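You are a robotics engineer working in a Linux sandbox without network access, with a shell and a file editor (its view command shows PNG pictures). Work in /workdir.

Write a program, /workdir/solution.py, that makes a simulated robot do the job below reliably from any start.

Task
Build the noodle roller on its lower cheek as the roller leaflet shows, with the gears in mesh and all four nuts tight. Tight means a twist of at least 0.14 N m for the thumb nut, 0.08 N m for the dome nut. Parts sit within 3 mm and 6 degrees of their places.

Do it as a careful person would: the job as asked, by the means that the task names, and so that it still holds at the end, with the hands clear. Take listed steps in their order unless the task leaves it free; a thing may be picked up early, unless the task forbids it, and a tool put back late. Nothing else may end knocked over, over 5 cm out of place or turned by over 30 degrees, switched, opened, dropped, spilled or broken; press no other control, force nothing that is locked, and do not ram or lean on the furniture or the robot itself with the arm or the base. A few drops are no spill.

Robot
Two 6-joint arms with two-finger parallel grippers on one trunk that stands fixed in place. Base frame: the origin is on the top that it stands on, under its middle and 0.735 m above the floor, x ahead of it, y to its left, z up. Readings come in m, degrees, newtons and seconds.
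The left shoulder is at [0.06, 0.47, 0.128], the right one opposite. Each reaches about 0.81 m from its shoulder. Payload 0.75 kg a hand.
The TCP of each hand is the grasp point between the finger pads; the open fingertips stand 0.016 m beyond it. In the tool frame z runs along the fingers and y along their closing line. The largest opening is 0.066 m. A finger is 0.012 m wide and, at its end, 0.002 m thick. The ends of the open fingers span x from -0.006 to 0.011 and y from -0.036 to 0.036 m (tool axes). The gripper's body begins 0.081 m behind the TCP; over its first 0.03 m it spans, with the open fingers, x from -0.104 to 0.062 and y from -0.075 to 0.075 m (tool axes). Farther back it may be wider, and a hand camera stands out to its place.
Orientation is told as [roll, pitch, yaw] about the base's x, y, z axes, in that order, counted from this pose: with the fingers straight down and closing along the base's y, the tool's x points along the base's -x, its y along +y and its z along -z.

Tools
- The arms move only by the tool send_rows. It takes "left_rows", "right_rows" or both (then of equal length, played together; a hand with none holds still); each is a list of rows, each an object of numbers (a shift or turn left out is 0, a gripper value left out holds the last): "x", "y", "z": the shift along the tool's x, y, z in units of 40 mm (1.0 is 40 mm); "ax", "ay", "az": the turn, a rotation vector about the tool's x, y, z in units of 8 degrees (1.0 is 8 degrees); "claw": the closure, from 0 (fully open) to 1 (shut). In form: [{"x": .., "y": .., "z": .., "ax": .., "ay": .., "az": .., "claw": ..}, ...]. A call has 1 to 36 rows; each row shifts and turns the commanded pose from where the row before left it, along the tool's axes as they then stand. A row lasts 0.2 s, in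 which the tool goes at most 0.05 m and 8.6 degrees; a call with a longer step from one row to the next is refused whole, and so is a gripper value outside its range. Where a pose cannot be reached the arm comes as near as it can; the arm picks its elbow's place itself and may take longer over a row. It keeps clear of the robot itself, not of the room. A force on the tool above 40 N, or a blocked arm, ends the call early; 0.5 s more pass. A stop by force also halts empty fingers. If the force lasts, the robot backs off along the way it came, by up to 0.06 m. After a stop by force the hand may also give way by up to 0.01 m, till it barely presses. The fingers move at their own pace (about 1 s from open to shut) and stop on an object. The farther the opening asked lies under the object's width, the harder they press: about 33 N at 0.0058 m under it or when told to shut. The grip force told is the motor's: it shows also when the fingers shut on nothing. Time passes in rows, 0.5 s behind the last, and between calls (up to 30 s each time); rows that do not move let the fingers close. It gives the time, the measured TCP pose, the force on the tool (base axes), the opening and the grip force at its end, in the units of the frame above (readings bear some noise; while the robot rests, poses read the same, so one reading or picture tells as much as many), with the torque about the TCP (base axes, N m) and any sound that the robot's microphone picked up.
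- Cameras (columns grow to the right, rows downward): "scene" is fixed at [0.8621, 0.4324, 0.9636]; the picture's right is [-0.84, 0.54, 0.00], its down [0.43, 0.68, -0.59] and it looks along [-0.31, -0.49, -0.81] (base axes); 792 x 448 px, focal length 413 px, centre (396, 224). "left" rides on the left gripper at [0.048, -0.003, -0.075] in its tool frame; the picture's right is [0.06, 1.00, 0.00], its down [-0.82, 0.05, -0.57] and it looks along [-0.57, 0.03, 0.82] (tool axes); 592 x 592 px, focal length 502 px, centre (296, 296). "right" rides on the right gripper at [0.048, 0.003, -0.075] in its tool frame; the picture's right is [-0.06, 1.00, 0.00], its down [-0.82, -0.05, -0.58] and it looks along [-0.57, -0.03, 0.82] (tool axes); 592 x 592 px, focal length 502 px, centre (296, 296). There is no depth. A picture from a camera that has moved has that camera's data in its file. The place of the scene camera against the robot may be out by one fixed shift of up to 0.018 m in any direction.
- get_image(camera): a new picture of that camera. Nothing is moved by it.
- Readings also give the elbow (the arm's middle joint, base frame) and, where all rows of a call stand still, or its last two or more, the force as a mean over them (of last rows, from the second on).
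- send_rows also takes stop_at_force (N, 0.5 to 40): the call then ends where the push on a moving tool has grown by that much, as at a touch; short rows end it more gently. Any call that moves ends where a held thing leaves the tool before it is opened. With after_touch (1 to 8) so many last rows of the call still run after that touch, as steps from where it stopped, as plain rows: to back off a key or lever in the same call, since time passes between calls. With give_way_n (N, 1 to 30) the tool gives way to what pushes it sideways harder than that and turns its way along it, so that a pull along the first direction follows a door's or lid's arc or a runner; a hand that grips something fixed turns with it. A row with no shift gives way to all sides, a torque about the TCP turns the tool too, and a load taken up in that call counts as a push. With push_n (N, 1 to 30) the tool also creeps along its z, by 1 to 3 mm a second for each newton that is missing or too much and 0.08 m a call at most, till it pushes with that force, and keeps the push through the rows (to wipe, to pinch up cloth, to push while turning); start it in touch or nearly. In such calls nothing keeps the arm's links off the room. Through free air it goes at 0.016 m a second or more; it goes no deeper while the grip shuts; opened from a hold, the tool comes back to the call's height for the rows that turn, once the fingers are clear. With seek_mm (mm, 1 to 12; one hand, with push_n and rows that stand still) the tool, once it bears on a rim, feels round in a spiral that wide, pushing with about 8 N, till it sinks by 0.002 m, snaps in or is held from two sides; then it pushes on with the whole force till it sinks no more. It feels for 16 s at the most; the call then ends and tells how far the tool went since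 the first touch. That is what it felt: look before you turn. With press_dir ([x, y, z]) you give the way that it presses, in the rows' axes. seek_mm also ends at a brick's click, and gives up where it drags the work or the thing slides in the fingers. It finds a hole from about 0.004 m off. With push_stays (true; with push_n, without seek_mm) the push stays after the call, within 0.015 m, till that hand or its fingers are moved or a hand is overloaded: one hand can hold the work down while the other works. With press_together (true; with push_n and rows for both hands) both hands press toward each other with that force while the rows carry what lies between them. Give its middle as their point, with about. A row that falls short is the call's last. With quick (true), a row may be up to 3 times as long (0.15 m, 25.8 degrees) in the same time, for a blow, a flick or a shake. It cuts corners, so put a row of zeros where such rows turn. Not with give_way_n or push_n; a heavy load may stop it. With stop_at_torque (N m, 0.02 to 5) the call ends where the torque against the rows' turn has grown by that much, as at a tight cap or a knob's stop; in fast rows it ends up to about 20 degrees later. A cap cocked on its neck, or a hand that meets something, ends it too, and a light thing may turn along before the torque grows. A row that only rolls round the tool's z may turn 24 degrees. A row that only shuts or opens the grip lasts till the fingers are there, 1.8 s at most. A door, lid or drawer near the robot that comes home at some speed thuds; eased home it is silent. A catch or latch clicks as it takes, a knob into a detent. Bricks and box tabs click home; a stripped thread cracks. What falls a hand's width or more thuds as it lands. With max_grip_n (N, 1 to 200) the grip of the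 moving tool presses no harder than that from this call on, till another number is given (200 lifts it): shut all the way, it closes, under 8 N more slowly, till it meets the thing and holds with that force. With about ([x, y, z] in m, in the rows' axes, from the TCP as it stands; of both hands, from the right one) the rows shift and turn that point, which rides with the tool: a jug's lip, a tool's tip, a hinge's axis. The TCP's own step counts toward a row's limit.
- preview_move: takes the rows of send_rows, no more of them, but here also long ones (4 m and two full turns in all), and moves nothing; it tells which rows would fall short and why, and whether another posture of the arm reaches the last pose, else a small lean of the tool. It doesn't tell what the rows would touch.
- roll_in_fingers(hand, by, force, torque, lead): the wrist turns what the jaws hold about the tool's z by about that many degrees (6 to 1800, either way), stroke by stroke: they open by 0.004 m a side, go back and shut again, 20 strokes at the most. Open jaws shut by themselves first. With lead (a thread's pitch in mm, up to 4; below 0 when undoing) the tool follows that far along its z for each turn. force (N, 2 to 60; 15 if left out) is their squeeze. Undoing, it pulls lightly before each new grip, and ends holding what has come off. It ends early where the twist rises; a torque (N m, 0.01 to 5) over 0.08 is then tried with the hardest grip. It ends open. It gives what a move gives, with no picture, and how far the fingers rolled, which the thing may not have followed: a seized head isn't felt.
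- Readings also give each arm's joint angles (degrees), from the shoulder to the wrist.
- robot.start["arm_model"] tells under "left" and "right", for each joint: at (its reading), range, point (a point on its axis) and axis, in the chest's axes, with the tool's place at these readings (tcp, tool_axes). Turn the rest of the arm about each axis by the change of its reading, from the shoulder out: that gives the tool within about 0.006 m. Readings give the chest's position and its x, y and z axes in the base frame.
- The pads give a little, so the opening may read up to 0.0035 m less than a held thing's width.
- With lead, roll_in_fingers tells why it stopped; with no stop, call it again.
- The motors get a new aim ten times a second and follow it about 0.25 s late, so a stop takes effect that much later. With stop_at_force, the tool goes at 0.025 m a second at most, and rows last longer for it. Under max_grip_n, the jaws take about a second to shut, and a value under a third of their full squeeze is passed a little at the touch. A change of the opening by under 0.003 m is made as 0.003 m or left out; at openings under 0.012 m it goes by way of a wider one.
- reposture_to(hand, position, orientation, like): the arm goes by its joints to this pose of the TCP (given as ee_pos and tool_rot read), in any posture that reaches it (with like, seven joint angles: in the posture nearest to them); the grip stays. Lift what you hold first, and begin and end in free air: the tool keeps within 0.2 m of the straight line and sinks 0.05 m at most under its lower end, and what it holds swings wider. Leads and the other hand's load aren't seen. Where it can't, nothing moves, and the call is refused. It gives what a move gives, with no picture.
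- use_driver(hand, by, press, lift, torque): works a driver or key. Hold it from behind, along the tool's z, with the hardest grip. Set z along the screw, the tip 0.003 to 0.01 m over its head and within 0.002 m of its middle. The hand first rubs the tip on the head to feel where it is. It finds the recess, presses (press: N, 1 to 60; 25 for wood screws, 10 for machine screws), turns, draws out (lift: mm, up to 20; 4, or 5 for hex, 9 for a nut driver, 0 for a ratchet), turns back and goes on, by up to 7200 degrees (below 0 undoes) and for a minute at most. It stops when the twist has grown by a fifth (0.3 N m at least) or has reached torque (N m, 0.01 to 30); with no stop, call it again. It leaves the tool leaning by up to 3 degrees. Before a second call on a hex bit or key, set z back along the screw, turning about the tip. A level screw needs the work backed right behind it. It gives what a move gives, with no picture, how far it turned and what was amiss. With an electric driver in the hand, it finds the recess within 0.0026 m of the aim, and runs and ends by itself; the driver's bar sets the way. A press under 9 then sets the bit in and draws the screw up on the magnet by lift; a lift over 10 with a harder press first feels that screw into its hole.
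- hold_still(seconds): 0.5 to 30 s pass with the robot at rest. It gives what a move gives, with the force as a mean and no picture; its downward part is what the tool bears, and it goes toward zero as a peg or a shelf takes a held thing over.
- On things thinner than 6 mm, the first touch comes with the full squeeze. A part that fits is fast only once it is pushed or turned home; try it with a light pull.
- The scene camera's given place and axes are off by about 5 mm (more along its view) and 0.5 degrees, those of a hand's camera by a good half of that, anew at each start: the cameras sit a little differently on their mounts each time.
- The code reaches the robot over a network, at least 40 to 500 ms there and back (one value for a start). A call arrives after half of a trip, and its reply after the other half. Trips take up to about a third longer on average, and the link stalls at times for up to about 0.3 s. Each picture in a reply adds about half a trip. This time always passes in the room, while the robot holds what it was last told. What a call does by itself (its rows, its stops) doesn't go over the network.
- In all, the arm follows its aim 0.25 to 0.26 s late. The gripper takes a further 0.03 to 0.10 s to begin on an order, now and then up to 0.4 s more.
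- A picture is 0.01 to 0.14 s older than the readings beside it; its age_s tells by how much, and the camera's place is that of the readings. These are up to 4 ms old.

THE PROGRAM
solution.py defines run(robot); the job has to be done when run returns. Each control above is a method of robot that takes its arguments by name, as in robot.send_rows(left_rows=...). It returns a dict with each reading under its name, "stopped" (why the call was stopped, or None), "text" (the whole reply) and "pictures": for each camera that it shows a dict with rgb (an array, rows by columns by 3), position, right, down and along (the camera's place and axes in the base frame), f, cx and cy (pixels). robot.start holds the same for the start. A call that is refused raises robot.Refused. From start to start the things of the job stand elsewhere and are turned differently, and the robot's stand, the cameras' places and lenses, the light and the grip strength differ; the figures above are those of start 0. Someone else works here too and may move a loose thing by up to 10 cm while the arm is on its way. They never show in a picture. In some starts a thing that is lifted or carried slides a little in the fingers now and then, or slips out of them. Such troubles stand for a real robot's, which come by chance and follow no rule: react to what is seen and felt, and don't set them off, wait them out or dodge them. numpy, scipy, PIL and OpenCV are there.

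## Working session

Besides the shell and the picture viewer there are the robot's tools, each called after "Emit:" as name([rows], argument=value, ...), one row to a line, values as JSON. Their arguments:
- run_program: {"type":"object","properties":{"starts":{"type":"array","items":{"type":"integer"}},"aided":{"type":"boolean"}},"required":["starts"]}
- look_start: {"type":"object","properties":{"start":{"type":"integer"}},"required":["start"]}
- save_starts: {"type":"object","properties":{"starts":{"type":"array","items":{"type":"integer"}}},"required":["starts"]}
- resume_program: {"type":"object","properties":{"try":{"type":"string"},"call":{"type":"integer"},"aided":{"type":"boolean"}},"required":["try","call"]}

Start 0 reads:
clock: 0.0
left_ee_pos: [0.3159, 0.1583, 0.2303]
left_tool_rot: [1.0, 0.8, -0.2]
left_ft_force: [0.9, 0.2, 0.2]
left_torque: [-0.03, -0.03, 0.0]
left_width: 0.066
left_grip_force: 0.1
left_joint angles: [50.6, 9.5, 0.0, 77.5, 0.0, 94.3, 50.3]
left_elbow: [0.1288, 0.386, 0.414]
right_ee_pos: [0.3215, -0.7223, 0.2195]
right_tool_rot: [1.0, 1.2, -0.4]
right_ft_force: [0.9, -0.4, 0.7]
right_torque: [0.01, 0.02, 0.01]
right_width: 0.066
right_grip_force: 0.0
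right_joint angles: [-43.9, 1.8, 0.0, 89.5, -0.1, 90.2, -43.6]
right_elbow: [0.11, -0.518, 0.426]
chest position: [-0.0002, -0.0001, 0.128]
chest axes: [[1.0, 0.0, 0.0], [0.0, 1.0, 0.0], [0.0, 0.0, 1.0]]
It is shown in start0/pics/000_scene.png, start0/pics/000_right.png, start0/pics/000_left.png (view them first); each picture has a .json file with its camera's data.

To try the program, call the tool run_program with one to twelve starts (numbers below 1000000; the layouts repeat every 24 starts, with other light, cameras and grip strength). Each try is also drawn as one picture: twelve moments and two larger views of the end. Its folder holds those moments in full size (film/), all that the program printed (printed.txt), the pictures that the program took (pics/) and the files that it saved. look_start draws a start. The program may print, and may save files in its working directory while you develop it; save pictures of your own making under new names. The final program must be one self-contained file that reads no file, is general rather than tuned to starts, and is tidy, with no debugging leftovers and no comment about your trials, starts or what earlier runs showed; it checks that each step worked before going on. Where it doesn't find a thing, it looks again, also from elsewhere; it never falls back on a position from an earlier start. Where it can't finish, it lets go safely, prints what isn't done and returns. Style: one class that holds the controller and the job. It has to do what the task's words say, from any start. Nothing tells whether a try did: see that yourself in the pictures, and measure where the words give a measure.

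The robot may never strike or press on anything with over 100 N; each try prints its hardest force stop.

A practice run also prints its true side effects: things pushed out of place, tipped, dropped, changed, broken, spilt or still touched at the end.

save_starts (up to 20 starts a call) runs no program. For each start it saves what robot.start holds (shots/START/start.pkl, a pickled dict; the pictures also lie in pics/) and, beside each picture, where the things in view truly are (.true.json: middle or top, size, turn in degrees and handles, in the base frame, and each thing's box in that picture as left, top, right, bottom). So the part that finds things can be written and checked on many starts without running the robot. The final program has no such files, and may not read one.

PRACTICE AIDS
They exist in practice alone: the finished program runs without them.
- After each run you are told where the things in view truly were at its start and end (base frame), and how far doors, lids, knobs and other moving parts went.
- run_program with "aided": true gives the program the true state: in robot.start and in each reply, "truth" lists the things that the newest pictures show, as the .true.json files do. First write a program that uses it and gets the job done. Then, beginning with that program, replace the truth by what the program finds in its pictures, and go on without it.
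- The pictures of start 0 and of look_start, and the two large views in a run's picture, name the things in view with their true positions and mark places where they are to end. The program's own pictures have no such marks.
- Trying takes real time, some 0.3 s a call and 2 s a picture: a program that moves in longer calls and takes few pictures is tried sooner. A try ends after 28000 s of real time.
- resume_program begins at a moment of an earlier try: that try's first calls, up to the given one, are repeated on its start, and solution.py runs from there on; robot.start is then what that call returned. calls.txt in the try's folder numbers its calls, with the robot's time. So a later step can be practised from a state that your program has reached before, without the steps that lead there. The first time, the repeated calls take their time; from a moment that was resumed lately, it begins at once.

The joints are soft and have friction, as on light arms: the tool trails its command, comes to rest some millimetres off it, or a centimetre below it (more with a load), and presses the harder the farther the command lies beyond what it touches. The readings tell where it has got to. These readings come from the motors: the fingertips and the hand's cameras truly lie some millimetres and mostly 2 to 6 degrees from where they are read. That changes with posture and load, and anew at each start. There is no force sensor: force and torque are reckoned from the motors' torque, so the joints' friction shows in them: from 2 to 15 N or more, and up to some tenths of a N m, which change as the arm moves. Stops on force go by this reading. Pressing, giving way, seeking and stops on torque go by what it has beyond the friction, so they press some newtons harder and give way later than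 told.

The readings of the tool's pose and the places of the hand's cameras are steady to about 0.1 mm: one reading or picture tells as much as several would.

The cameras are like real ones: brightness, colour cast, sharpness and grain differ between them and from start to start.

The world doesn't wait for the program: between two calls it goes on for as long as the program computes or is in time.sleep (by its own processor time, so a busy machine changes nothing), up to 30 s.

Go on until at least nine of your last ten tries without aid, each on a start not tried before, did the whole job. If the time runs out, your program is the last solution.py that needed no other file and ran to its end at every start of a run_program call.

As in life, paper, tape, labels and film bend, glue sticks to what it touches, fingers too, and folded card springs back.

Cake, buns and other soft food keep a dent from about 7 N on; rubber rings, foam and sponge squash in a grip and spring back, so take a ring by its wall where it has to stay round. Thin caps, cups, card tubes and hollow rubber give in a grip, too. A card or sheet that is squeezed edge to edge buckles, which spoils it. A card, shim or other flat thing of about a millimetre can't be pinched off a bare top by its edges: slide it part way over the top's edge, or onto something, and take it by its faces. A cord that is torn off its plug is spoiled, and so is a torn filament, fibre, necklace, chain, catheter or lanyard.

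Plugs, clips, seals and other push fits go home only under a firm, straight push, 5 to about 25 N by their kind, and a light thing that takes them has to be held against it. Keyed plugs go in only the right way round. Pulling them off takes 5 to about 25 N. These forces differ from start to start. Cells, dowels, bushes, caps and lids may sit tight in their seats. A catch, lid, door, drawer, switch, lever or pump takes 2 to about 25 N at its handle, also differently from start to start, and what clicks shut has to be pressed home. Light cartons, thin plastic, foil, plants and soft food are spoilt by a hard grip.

```bash
cd /workdir; ls -laR . | head -50; cat start0/pics/*.json; nproc; free -g; python3 -c "import cv2, scipy, numpy; print(cv2.__version__, scipy.__version__, numpy.__version__)"
```

```text
.:
total 16
drwxr-xr-x  4 agent agent 4096 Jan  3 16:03 .
drwxr-xr-x 22 root  root  4096 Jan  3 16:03 ..
drwxr-xr-x  2 agent agent 4096 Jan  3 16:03 pics
drwxr-xr-x  3 agent agent 4096 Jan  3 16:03 start0

./pics:
total 8
drwxr-xr-x 2 agent agent 4096 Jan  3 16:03 .
drwxr-xr-x 4 agent agent 4096 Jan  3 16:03 ..

./start0:
total 12
drwxr-xr-x 3 agent agent 4096 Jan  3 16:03 .
drwxr-xr-x 4 agent agent 4096 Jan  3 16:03 ..
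drwxr-xr-x 2 agent agent 4096 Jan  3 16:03 pics

./start0/pics:
total 1472
drwxr-xr-x 2 agent agent   4096 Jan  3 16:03 .
drwxr-xr-x 3 agent agent   4096 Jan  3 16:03 ..
-rw-r--r-- 1 agent agent    196 Jan  1  1970 000_left.json
-rw-r--r-- 1 agent agent 385895 Jan  1  1970 000_left.png
-rw-r--r-- 1 agent agent    199 Jan  1  1970 000_right.json
-rw-r--r-- 1 agent agent 422385 Jan  1  1970 000_right.png
-rw-r--r-- 1 agent agent    198 Jan  1  1970 000_scene.json
-rw-r--r-- 1 agent agent 671211 Jan  1  1970 000_scene.png
{"position": [0.2684, 0.1554, 0.3058], "right": [-0.0566, 0.9982, 0.019], "down": [0.8255, 0.0361, 0.5634], "along": [0.5616, 0.0475, -0.826], "f": 502.5, "cx": 296.0, "cy": 296.0, "age_s": 0.038}{"position": [0.2749, -0.7204, 0.2964], "right": [0.0658, 0.9977, 0.0165], "down": [0.8284, -0.0638, 0.5565], "along": [0.5563, -0.023, -0.8306], "f": 502.5, "cx": 296.0, "cy": 296.0, "age_s": 0.036}{"position": [0.8621, 0.4324, 0.9636], "right": [-0.8447, 0.5353, 0.0], "down": [0.4338, 0.6846, -0.5858], "along": [-0.3136, -0.4948, -0.8104], "f": 412.7, "cx": 396.0, "cy": 224.0, "age_s": 0.036}2
               total        used        free      shared  buff/cache   available
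Mem:               3           0           3           0           0           3
Swap:              0           0           0
4.12.0 1.16.1 2.3.5
```

View /workdir/start0/pics/000_scene.png

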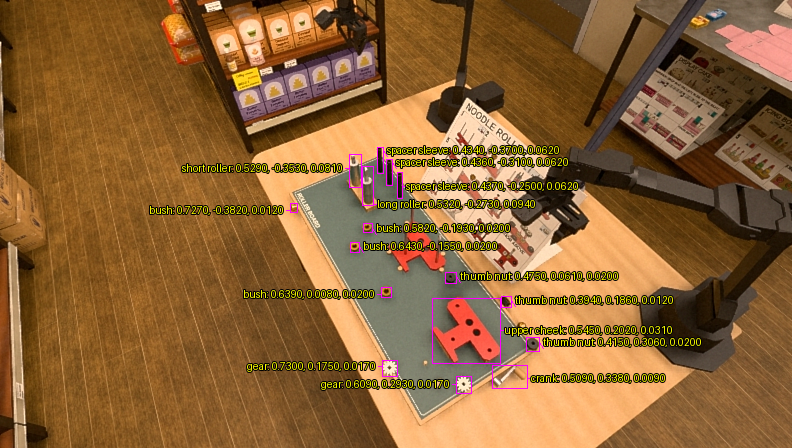

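View /workdir/start0/pics/000_right.png

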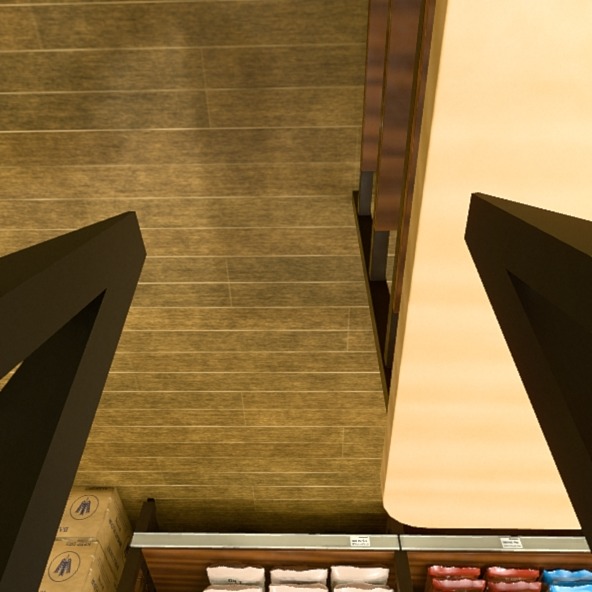

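View /workdir/start0/pics/000_left.png

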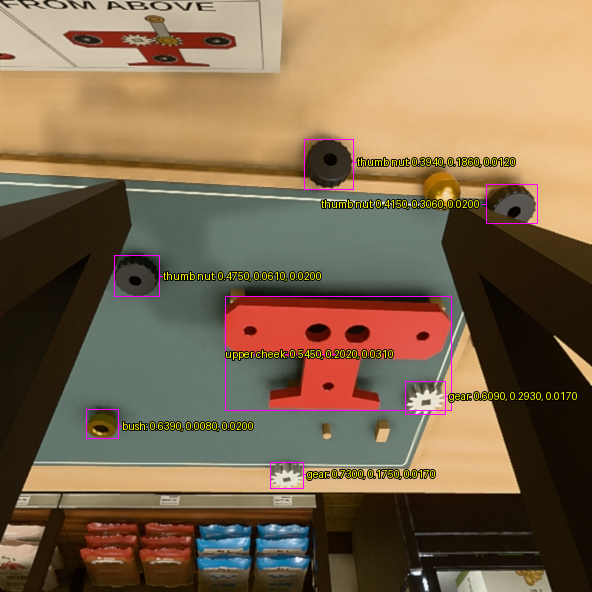

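Emit:
save_starts(starts=[0,1,2,3,4,5,6,7,8,9,10,11])

```text
shots/0: start.pkl, pics/000_scene.true.json, pics/000_right.true.json, pics/000_left.true.json
shots/1: start.pkl, pics/000_scene.true.json, pics/000_right.true.json, pics/000_left.true.json
shots/2: start.pkl, pics/000_scene.true.json, pics/000_right.true.json, pics/000_left.true.json
shots/3: start.pkl, pics/000_scene.true.json, pics/000_right.true.json, pics/000_left.true.json
shots/4: start.pkl, pics/000_scene.true.json, pics/000_right.true.json, pics/000_left.true.json
shots/5: start.pkl, pics/000_scene.true.json, pics/000_right.true.json, pics/000_left.true.json
shots/6: start.pkl, pics/000_scene.true.json, pics/000_right.true.json, pics/000_left.true.json
shots/7: start.pkl, pics/000_scene.true.json, pics/000_right.true.json, pics/000_left.true.json
shots/8: start.pkl, pics/000_scene.true.json, pics/000_right.true.json, pics/000_left.true.json
shots/9: start.pkl, pics/000_scene.true.json, pics/000_right.true.json, pics/000_left.true.json
shots/10: start.pkl, pics/000_scene.true.json, pics/000_right.true.json, pics/000_left.true.json
shots/11: start.pkl, pics/000_scene.true.json, pics/000_right.true.json, pics/000_left.true.json
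```

Emit:
look_start(start=1)

```text
clock: 0.0
left_ee_pos: [0.3226, 0.143, 0.2296]
left_tool_rot: [1.0, 0.9, -0.3]
left_ft_force: [-0.3, 0.6, -0.4]
left_torque: [-0.06, 0.0, -0.01]
left_width: 0.066
left_grip_force: 0.0
left_joint angles: [51.2, 12.9, 0.0, 72.9, 0.1, 95.6, 50.9]
left_elbow: [0.1379, 0.3729, 0.407]
right_ee_pos: [0.3154, -0.7297, 0.2652]
right_tool_rot: [1.0, 1.2, -0.3]
right_ft_force: [-0.2, 0.1, -0.1]
right_torque: [0.03, 0.04, 0.02]
right_width: 0.066
right_grip_force: 0.0
right_joint angles: [-45.4, 2.5, 0.0, 79.8, -0.2, 99.3, -45.1]
right_elbow: [0.111, -0.522, 0.4249]
chest position: [0.0001, -0.0001, 0.1281]
chest axes: [[1.0, 0.0, 0.0], [0.0, 1.0, 0.0], [0.0, 0.0, 1.0]]
pictures: runs/002_start1/pics/000_scene.png, runs/002_start1/pics/000_right.png, runs/002_start1/pics/000_left.png
```

```bash
cd /workdir; ls shots/0 shots/0/pics; python3 -c "
import json
d=json.load(open('shots/0/pics/000_scene.true.json'))
print(type(d))
for t in (d if isinstance(d,list) else d.items()): print(t)
"; python3 -c "
import pickle
d=pickle.load(open('shots/0/start.pkl','rb'))
for k,v in d.items():
    if k!='pictures': print(k,':',v)
print(d['pictures'].keys(), d['pictures']['scene'].keys())
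"
```

```text
shots/0:
pics
start.pkl

shots/0/pics:
000_left.json
000_left.png
000_left.true.json
000_right.json
000_right.png
000_right.true.json
000_scene.json
000_scene.png
000_scene.true.json
<class 'dict'>
('time_s', 0.0)
('things', [{'name': 'bush', 'centre': [0.582, -0.193, 0.02], 'size': [0.025, 0.025, 0.016], 'yaw': 154.0, 'tilt': 0, 'foot_top_z': [0.012, 0.028], 'box': [363, 223, 372, 232]}, {'name': 'bush', 'centre': [0.643, -0.155, 0.02], 'size': [0.025, 0.025, 0.016], 'yaw': -138.0, 'tilt': 0, 'foot_top_z': [0.012, 0.028], 'box': [350, 242, 359, 252]}, {'name': 'bush', 'centre': [0.727, -0.382, 0.012], 'size': [0.025, 0.025, 0.016], 'yaw': 131.0, 'tilt': 76, 'foot_top_z': [-0.005, 0.029], 'box': [290, 203, 297, 212]}, {'name': 'upper cheek', 'centre': [0.545, 0.202, 0.031], 'size': [0.164, 0.11, 0.01], 'yaw': 88.0, 'tilt': 0, 'foot_top_z': [0.026, 0.036], 'box': [432, 298, 500, 363]}, {'name': 'bush', 'centre': [0.639, 0.008, 0.02], 'size': [0.025, 0.025, 0.016], 'yaw': -106.0, 'tilt': 0, 'foot_top_z': [0.012, 0.028], 'box': [381, 287, 391, 297]}, {'name': 'spacer sleeve', 'centre': [0.437, -0.25, 0.062], 'size': [0.016, 0.016, 0.099], 'yaw': 88.0, 'tilt': 0, 'foot_top_z': [0.012, 0.111], 'box': [397, 172, 402, 198]}, {'name': 'short roller', 'centre': [0.529, -0.353, 0.081], 'size': [0.028, 0.028, 0.134], 'yaw': 88.0, 'tilt': 0, 'foot_top_z': [0.014, 0.148], 'box': [349, 154, 361, 187]}, {'name': 'spacer sleeve', 'centre': [0.434, -0.37, 0.062], 'size': [0.016, 0.016, 0.099], 'yaw': 88.0, 'tilt': 0, 'foot_top_z': [0.012, 0.111], 'box': [377, 147, 383, 173]}, {'name': 'gear', 'centre': [0.73, 0.175, 0.017], 'size': [0.033, 0.033, 0.01], 'yaw': 102.0, 'tilt': 0, 'foot_top_z': [0.012, 0.022], 'box': [382, 360, 397, 376]}, {'name': 'long roller', 'centre': [0.532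, -0.273, 0.094], 'size': [0.028, 0.028, 0.159], 'yaw': 88.0, 'tilt': 0, 'foot_top_z': [0.014, 0.173], 'box': [362, 166, 373, 205]}, {'name': 'gear', 'centre': [0.609, 0.293, 0.017], 'size': [0.033, 0.033, 0.01], 'yaw': -169.0, 'tilt': 0, 'foot_top_z': [0.012, 0.022], 'box': [456, 376, 471, 393]}, {'name': 'spacer sleeve', 'centre': [0.436, -0.31, 0.062], 'size': [0.016, 0.016, 0.099], 'yaw': 88.0, 'tilt': 0, 'foot_top_z': [0.012, 0.111], 'box': [386, 159, 392, 185]}, {'name': 'crank', 'centre': [0.509, 0.338, 0.009], 'size': [0.073, 0.018, 0.046], 'yaw': -170.0, 'tilt': 89, 'foot_top_z': [-0.002, 0.02], 'box': [492, 365, 527, 388]}, {'name': 'thumb nut', 'centre': [0.475, 0.061, 0.02], 'size': [0.027, 0.027, 0.015], 'yaw': -30.0, 'tilt': 0, 'foot_top_z': [0.012, 0.027], 'box': [445, 272, 456, 283]}, {'name': 'thumb nut', 'centre': [0.394, 0.186, 0.012], 'size': [0.027, 0.027, 0.015], 'yaw': 18.0, 'tilt': 52, 'foot_top_z': [-0.005, 0.03], 'box': [501, 296, 511, 307]}, {'name': 'thumb nut', 'centre': [0.415, 0.306, 0.02], 'size': [0.027, 0.027, 0.015], 'yaw': 55.0, 'tilt': 0, 'foot_top_z': [0.012, 0.027], 'box': [526, 337, 539, 351]}])
stopped : None
text : clock: 0.0
left_ee_pos: [0.3159, 0.1583, 0.2303]
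left_tool_rot: [1.0, 0.8, -0.2]
left_ft_force: [0.9, 0.2, 0.2]
left_torque: [-0.03, -0.03, 0.0]
left_width: 0.066
left_grip_force: 0.1
left_joint angles: [50.6, 9.5, 0.0, 77.5, 0.0, 94.3, 50.3]
left_elbow: [0.1288, 0.386, 0.414]
right_ee_pos: [0.3215, -0.7223, 0.2195]
right_tool_rot: [1.0, 1.2, -0.4]
right_ft_force: [0.9, -0.4, 0.7]
right_torque: [0.01, 0.02, 0.01]
right_width: 0.066
right_grip_force: 0.0
right_joint angles: [-43.9, 1.8, 0.0, 89.5, -0.1, 90.2, -43.6]
right_elbow: [0.11, -0.518, 0.426]
chest position: [-0.0002, -0.0001, 0.128]
chest axes: [[1.0, 0.0, 0.0], [0.0, 1.0, 0.0], [0.0, 0.0, 1.0]]
clock : 0.0
left_ee_pos : [0.3159, 0.1583, 0.2303]
left_tool_rot : [1.0, 0.8, -0.2]
left_ft_force : [0.9, 0.2, 0.2]
left_torque : [-0.03, -0.03, 0.0]
left_width : 0.066
left_grip_force : 0.1
left_joint angles : [50.6, 9.5, 0.0, 77.5, 0.0, 94.3, 50.3]
left_elbow : [0.1288, 0.386, 0.414]
right_ee_pos : [0.3215, -0.7223, 0.2195]
right_tool_rot : [1.0, 1.2, -0.4]
right_ft_force : [0.9, -0.4, 0.7]
right_torque : [0.01, 0.02, 0.01]
right_width : 0.066
right_grip_force : 0.0
right_joint angles : [-43.9, 1.8, 0.0, 89.5, -0.1, 90.2, -43.6]
right_elbow : [0.11, -0.518, 0.426]
chest position : [-0.0002, -0.0001, 0.128]
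chest axes : [[1.0, 0.0, 0.0], [0.0, 1.0, 0.0], [0.0, 0.0, 1.0]]
arm_model : {'left': {'at': [50.59, 9.49, 0.0, 77.52, 0.04, 94.32, 50.33], 'range': [[-175.0, 175.0], [-104.0, 70.0], [0.0, 0.0], [2.0, 178.0], [-175.0, 175.0], [-105.0, 126.0], [-175.0, 175.0]], 'point': [[0.06, 0.47, -0.048], [0.06, 0.47, 0.0], [0.06, 0.47, 0.0], [0.1287, 0.3864, 0.2861], [0.2555, 0.2321, 0.2965], [0.3189, 0.1549, 0.3017], [0.3173, 0.1568, 0.197]], 'axis': [[0.0, 0.0, -1.0], [0.7726, 0.6349, 0.0], [0.0, 0.0, 0.0], [0.7726, 0.6349, 0.0], [-0.634, 0.7715, -0.0521], [0.7726, 0.6349, -0.0008], [0.0154, -0.0175, 0.9997]], 'slides': [False, False, False, False, False, False, False], 'tcp': [0.3159, 0.1584, 0.102], 'tool_axes': [[-0.9999, 0.0036, 0.0146], [0.0039, 0.9998, 0.0174], [-0.0146, 0.0175, -0.9997]]}, 'right': {'at': [-43.9, 1.77, 0.0, 89.53, -0.12, 90.25, -43.57], 'range': [[-175.0, 175.0], [-104.0, 70.0], [0.0, 0.0], [2.0, 178.0], [-175.0, 175.0], [-105.0, 126.0], [-175.0, 175.0]], 'point': [[0.06, -0.47, -0.048], [0.06, -0.47, 0.0], [0.06, -0.47, 0.0], [0.1096, -0.5177, 0.2981], [0.2536, -0.6563, 0.2935], [0.3257, -0.7257, 0.2913], [0.3235, -0.7239, 0.1866]], 'axis': [[0.0, 0.0, 1.0], [0.6934, 0.7206, 0.0], [0.0, 0.0, 0.0], [0.6934, 0.7206, 0.0], [0.7204, -0.6932, -0.0226], [0.6934, 0.7206, -0.002], [-0.0208, 0.0172, -0.9996]], 'slides': [False, False, False, False, False, False, False], 'tcp': [0.3216, -0.7222, 0.0916], 'tool_axes': [[-0.9998, 0.0064, 0.0201], [0.0068, 0.9998, 0.0171], [-0.02, 0.0172, -0.9997]]}}
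dict_keys(['scene', 'right', 'left']) dict_keys(['position', 'right', 'down', 'along', 'f', 'cx', 'cy', 'age_s', 'rgb'])
```

View /workdir/runs/002_start1/pics/000_scene.png

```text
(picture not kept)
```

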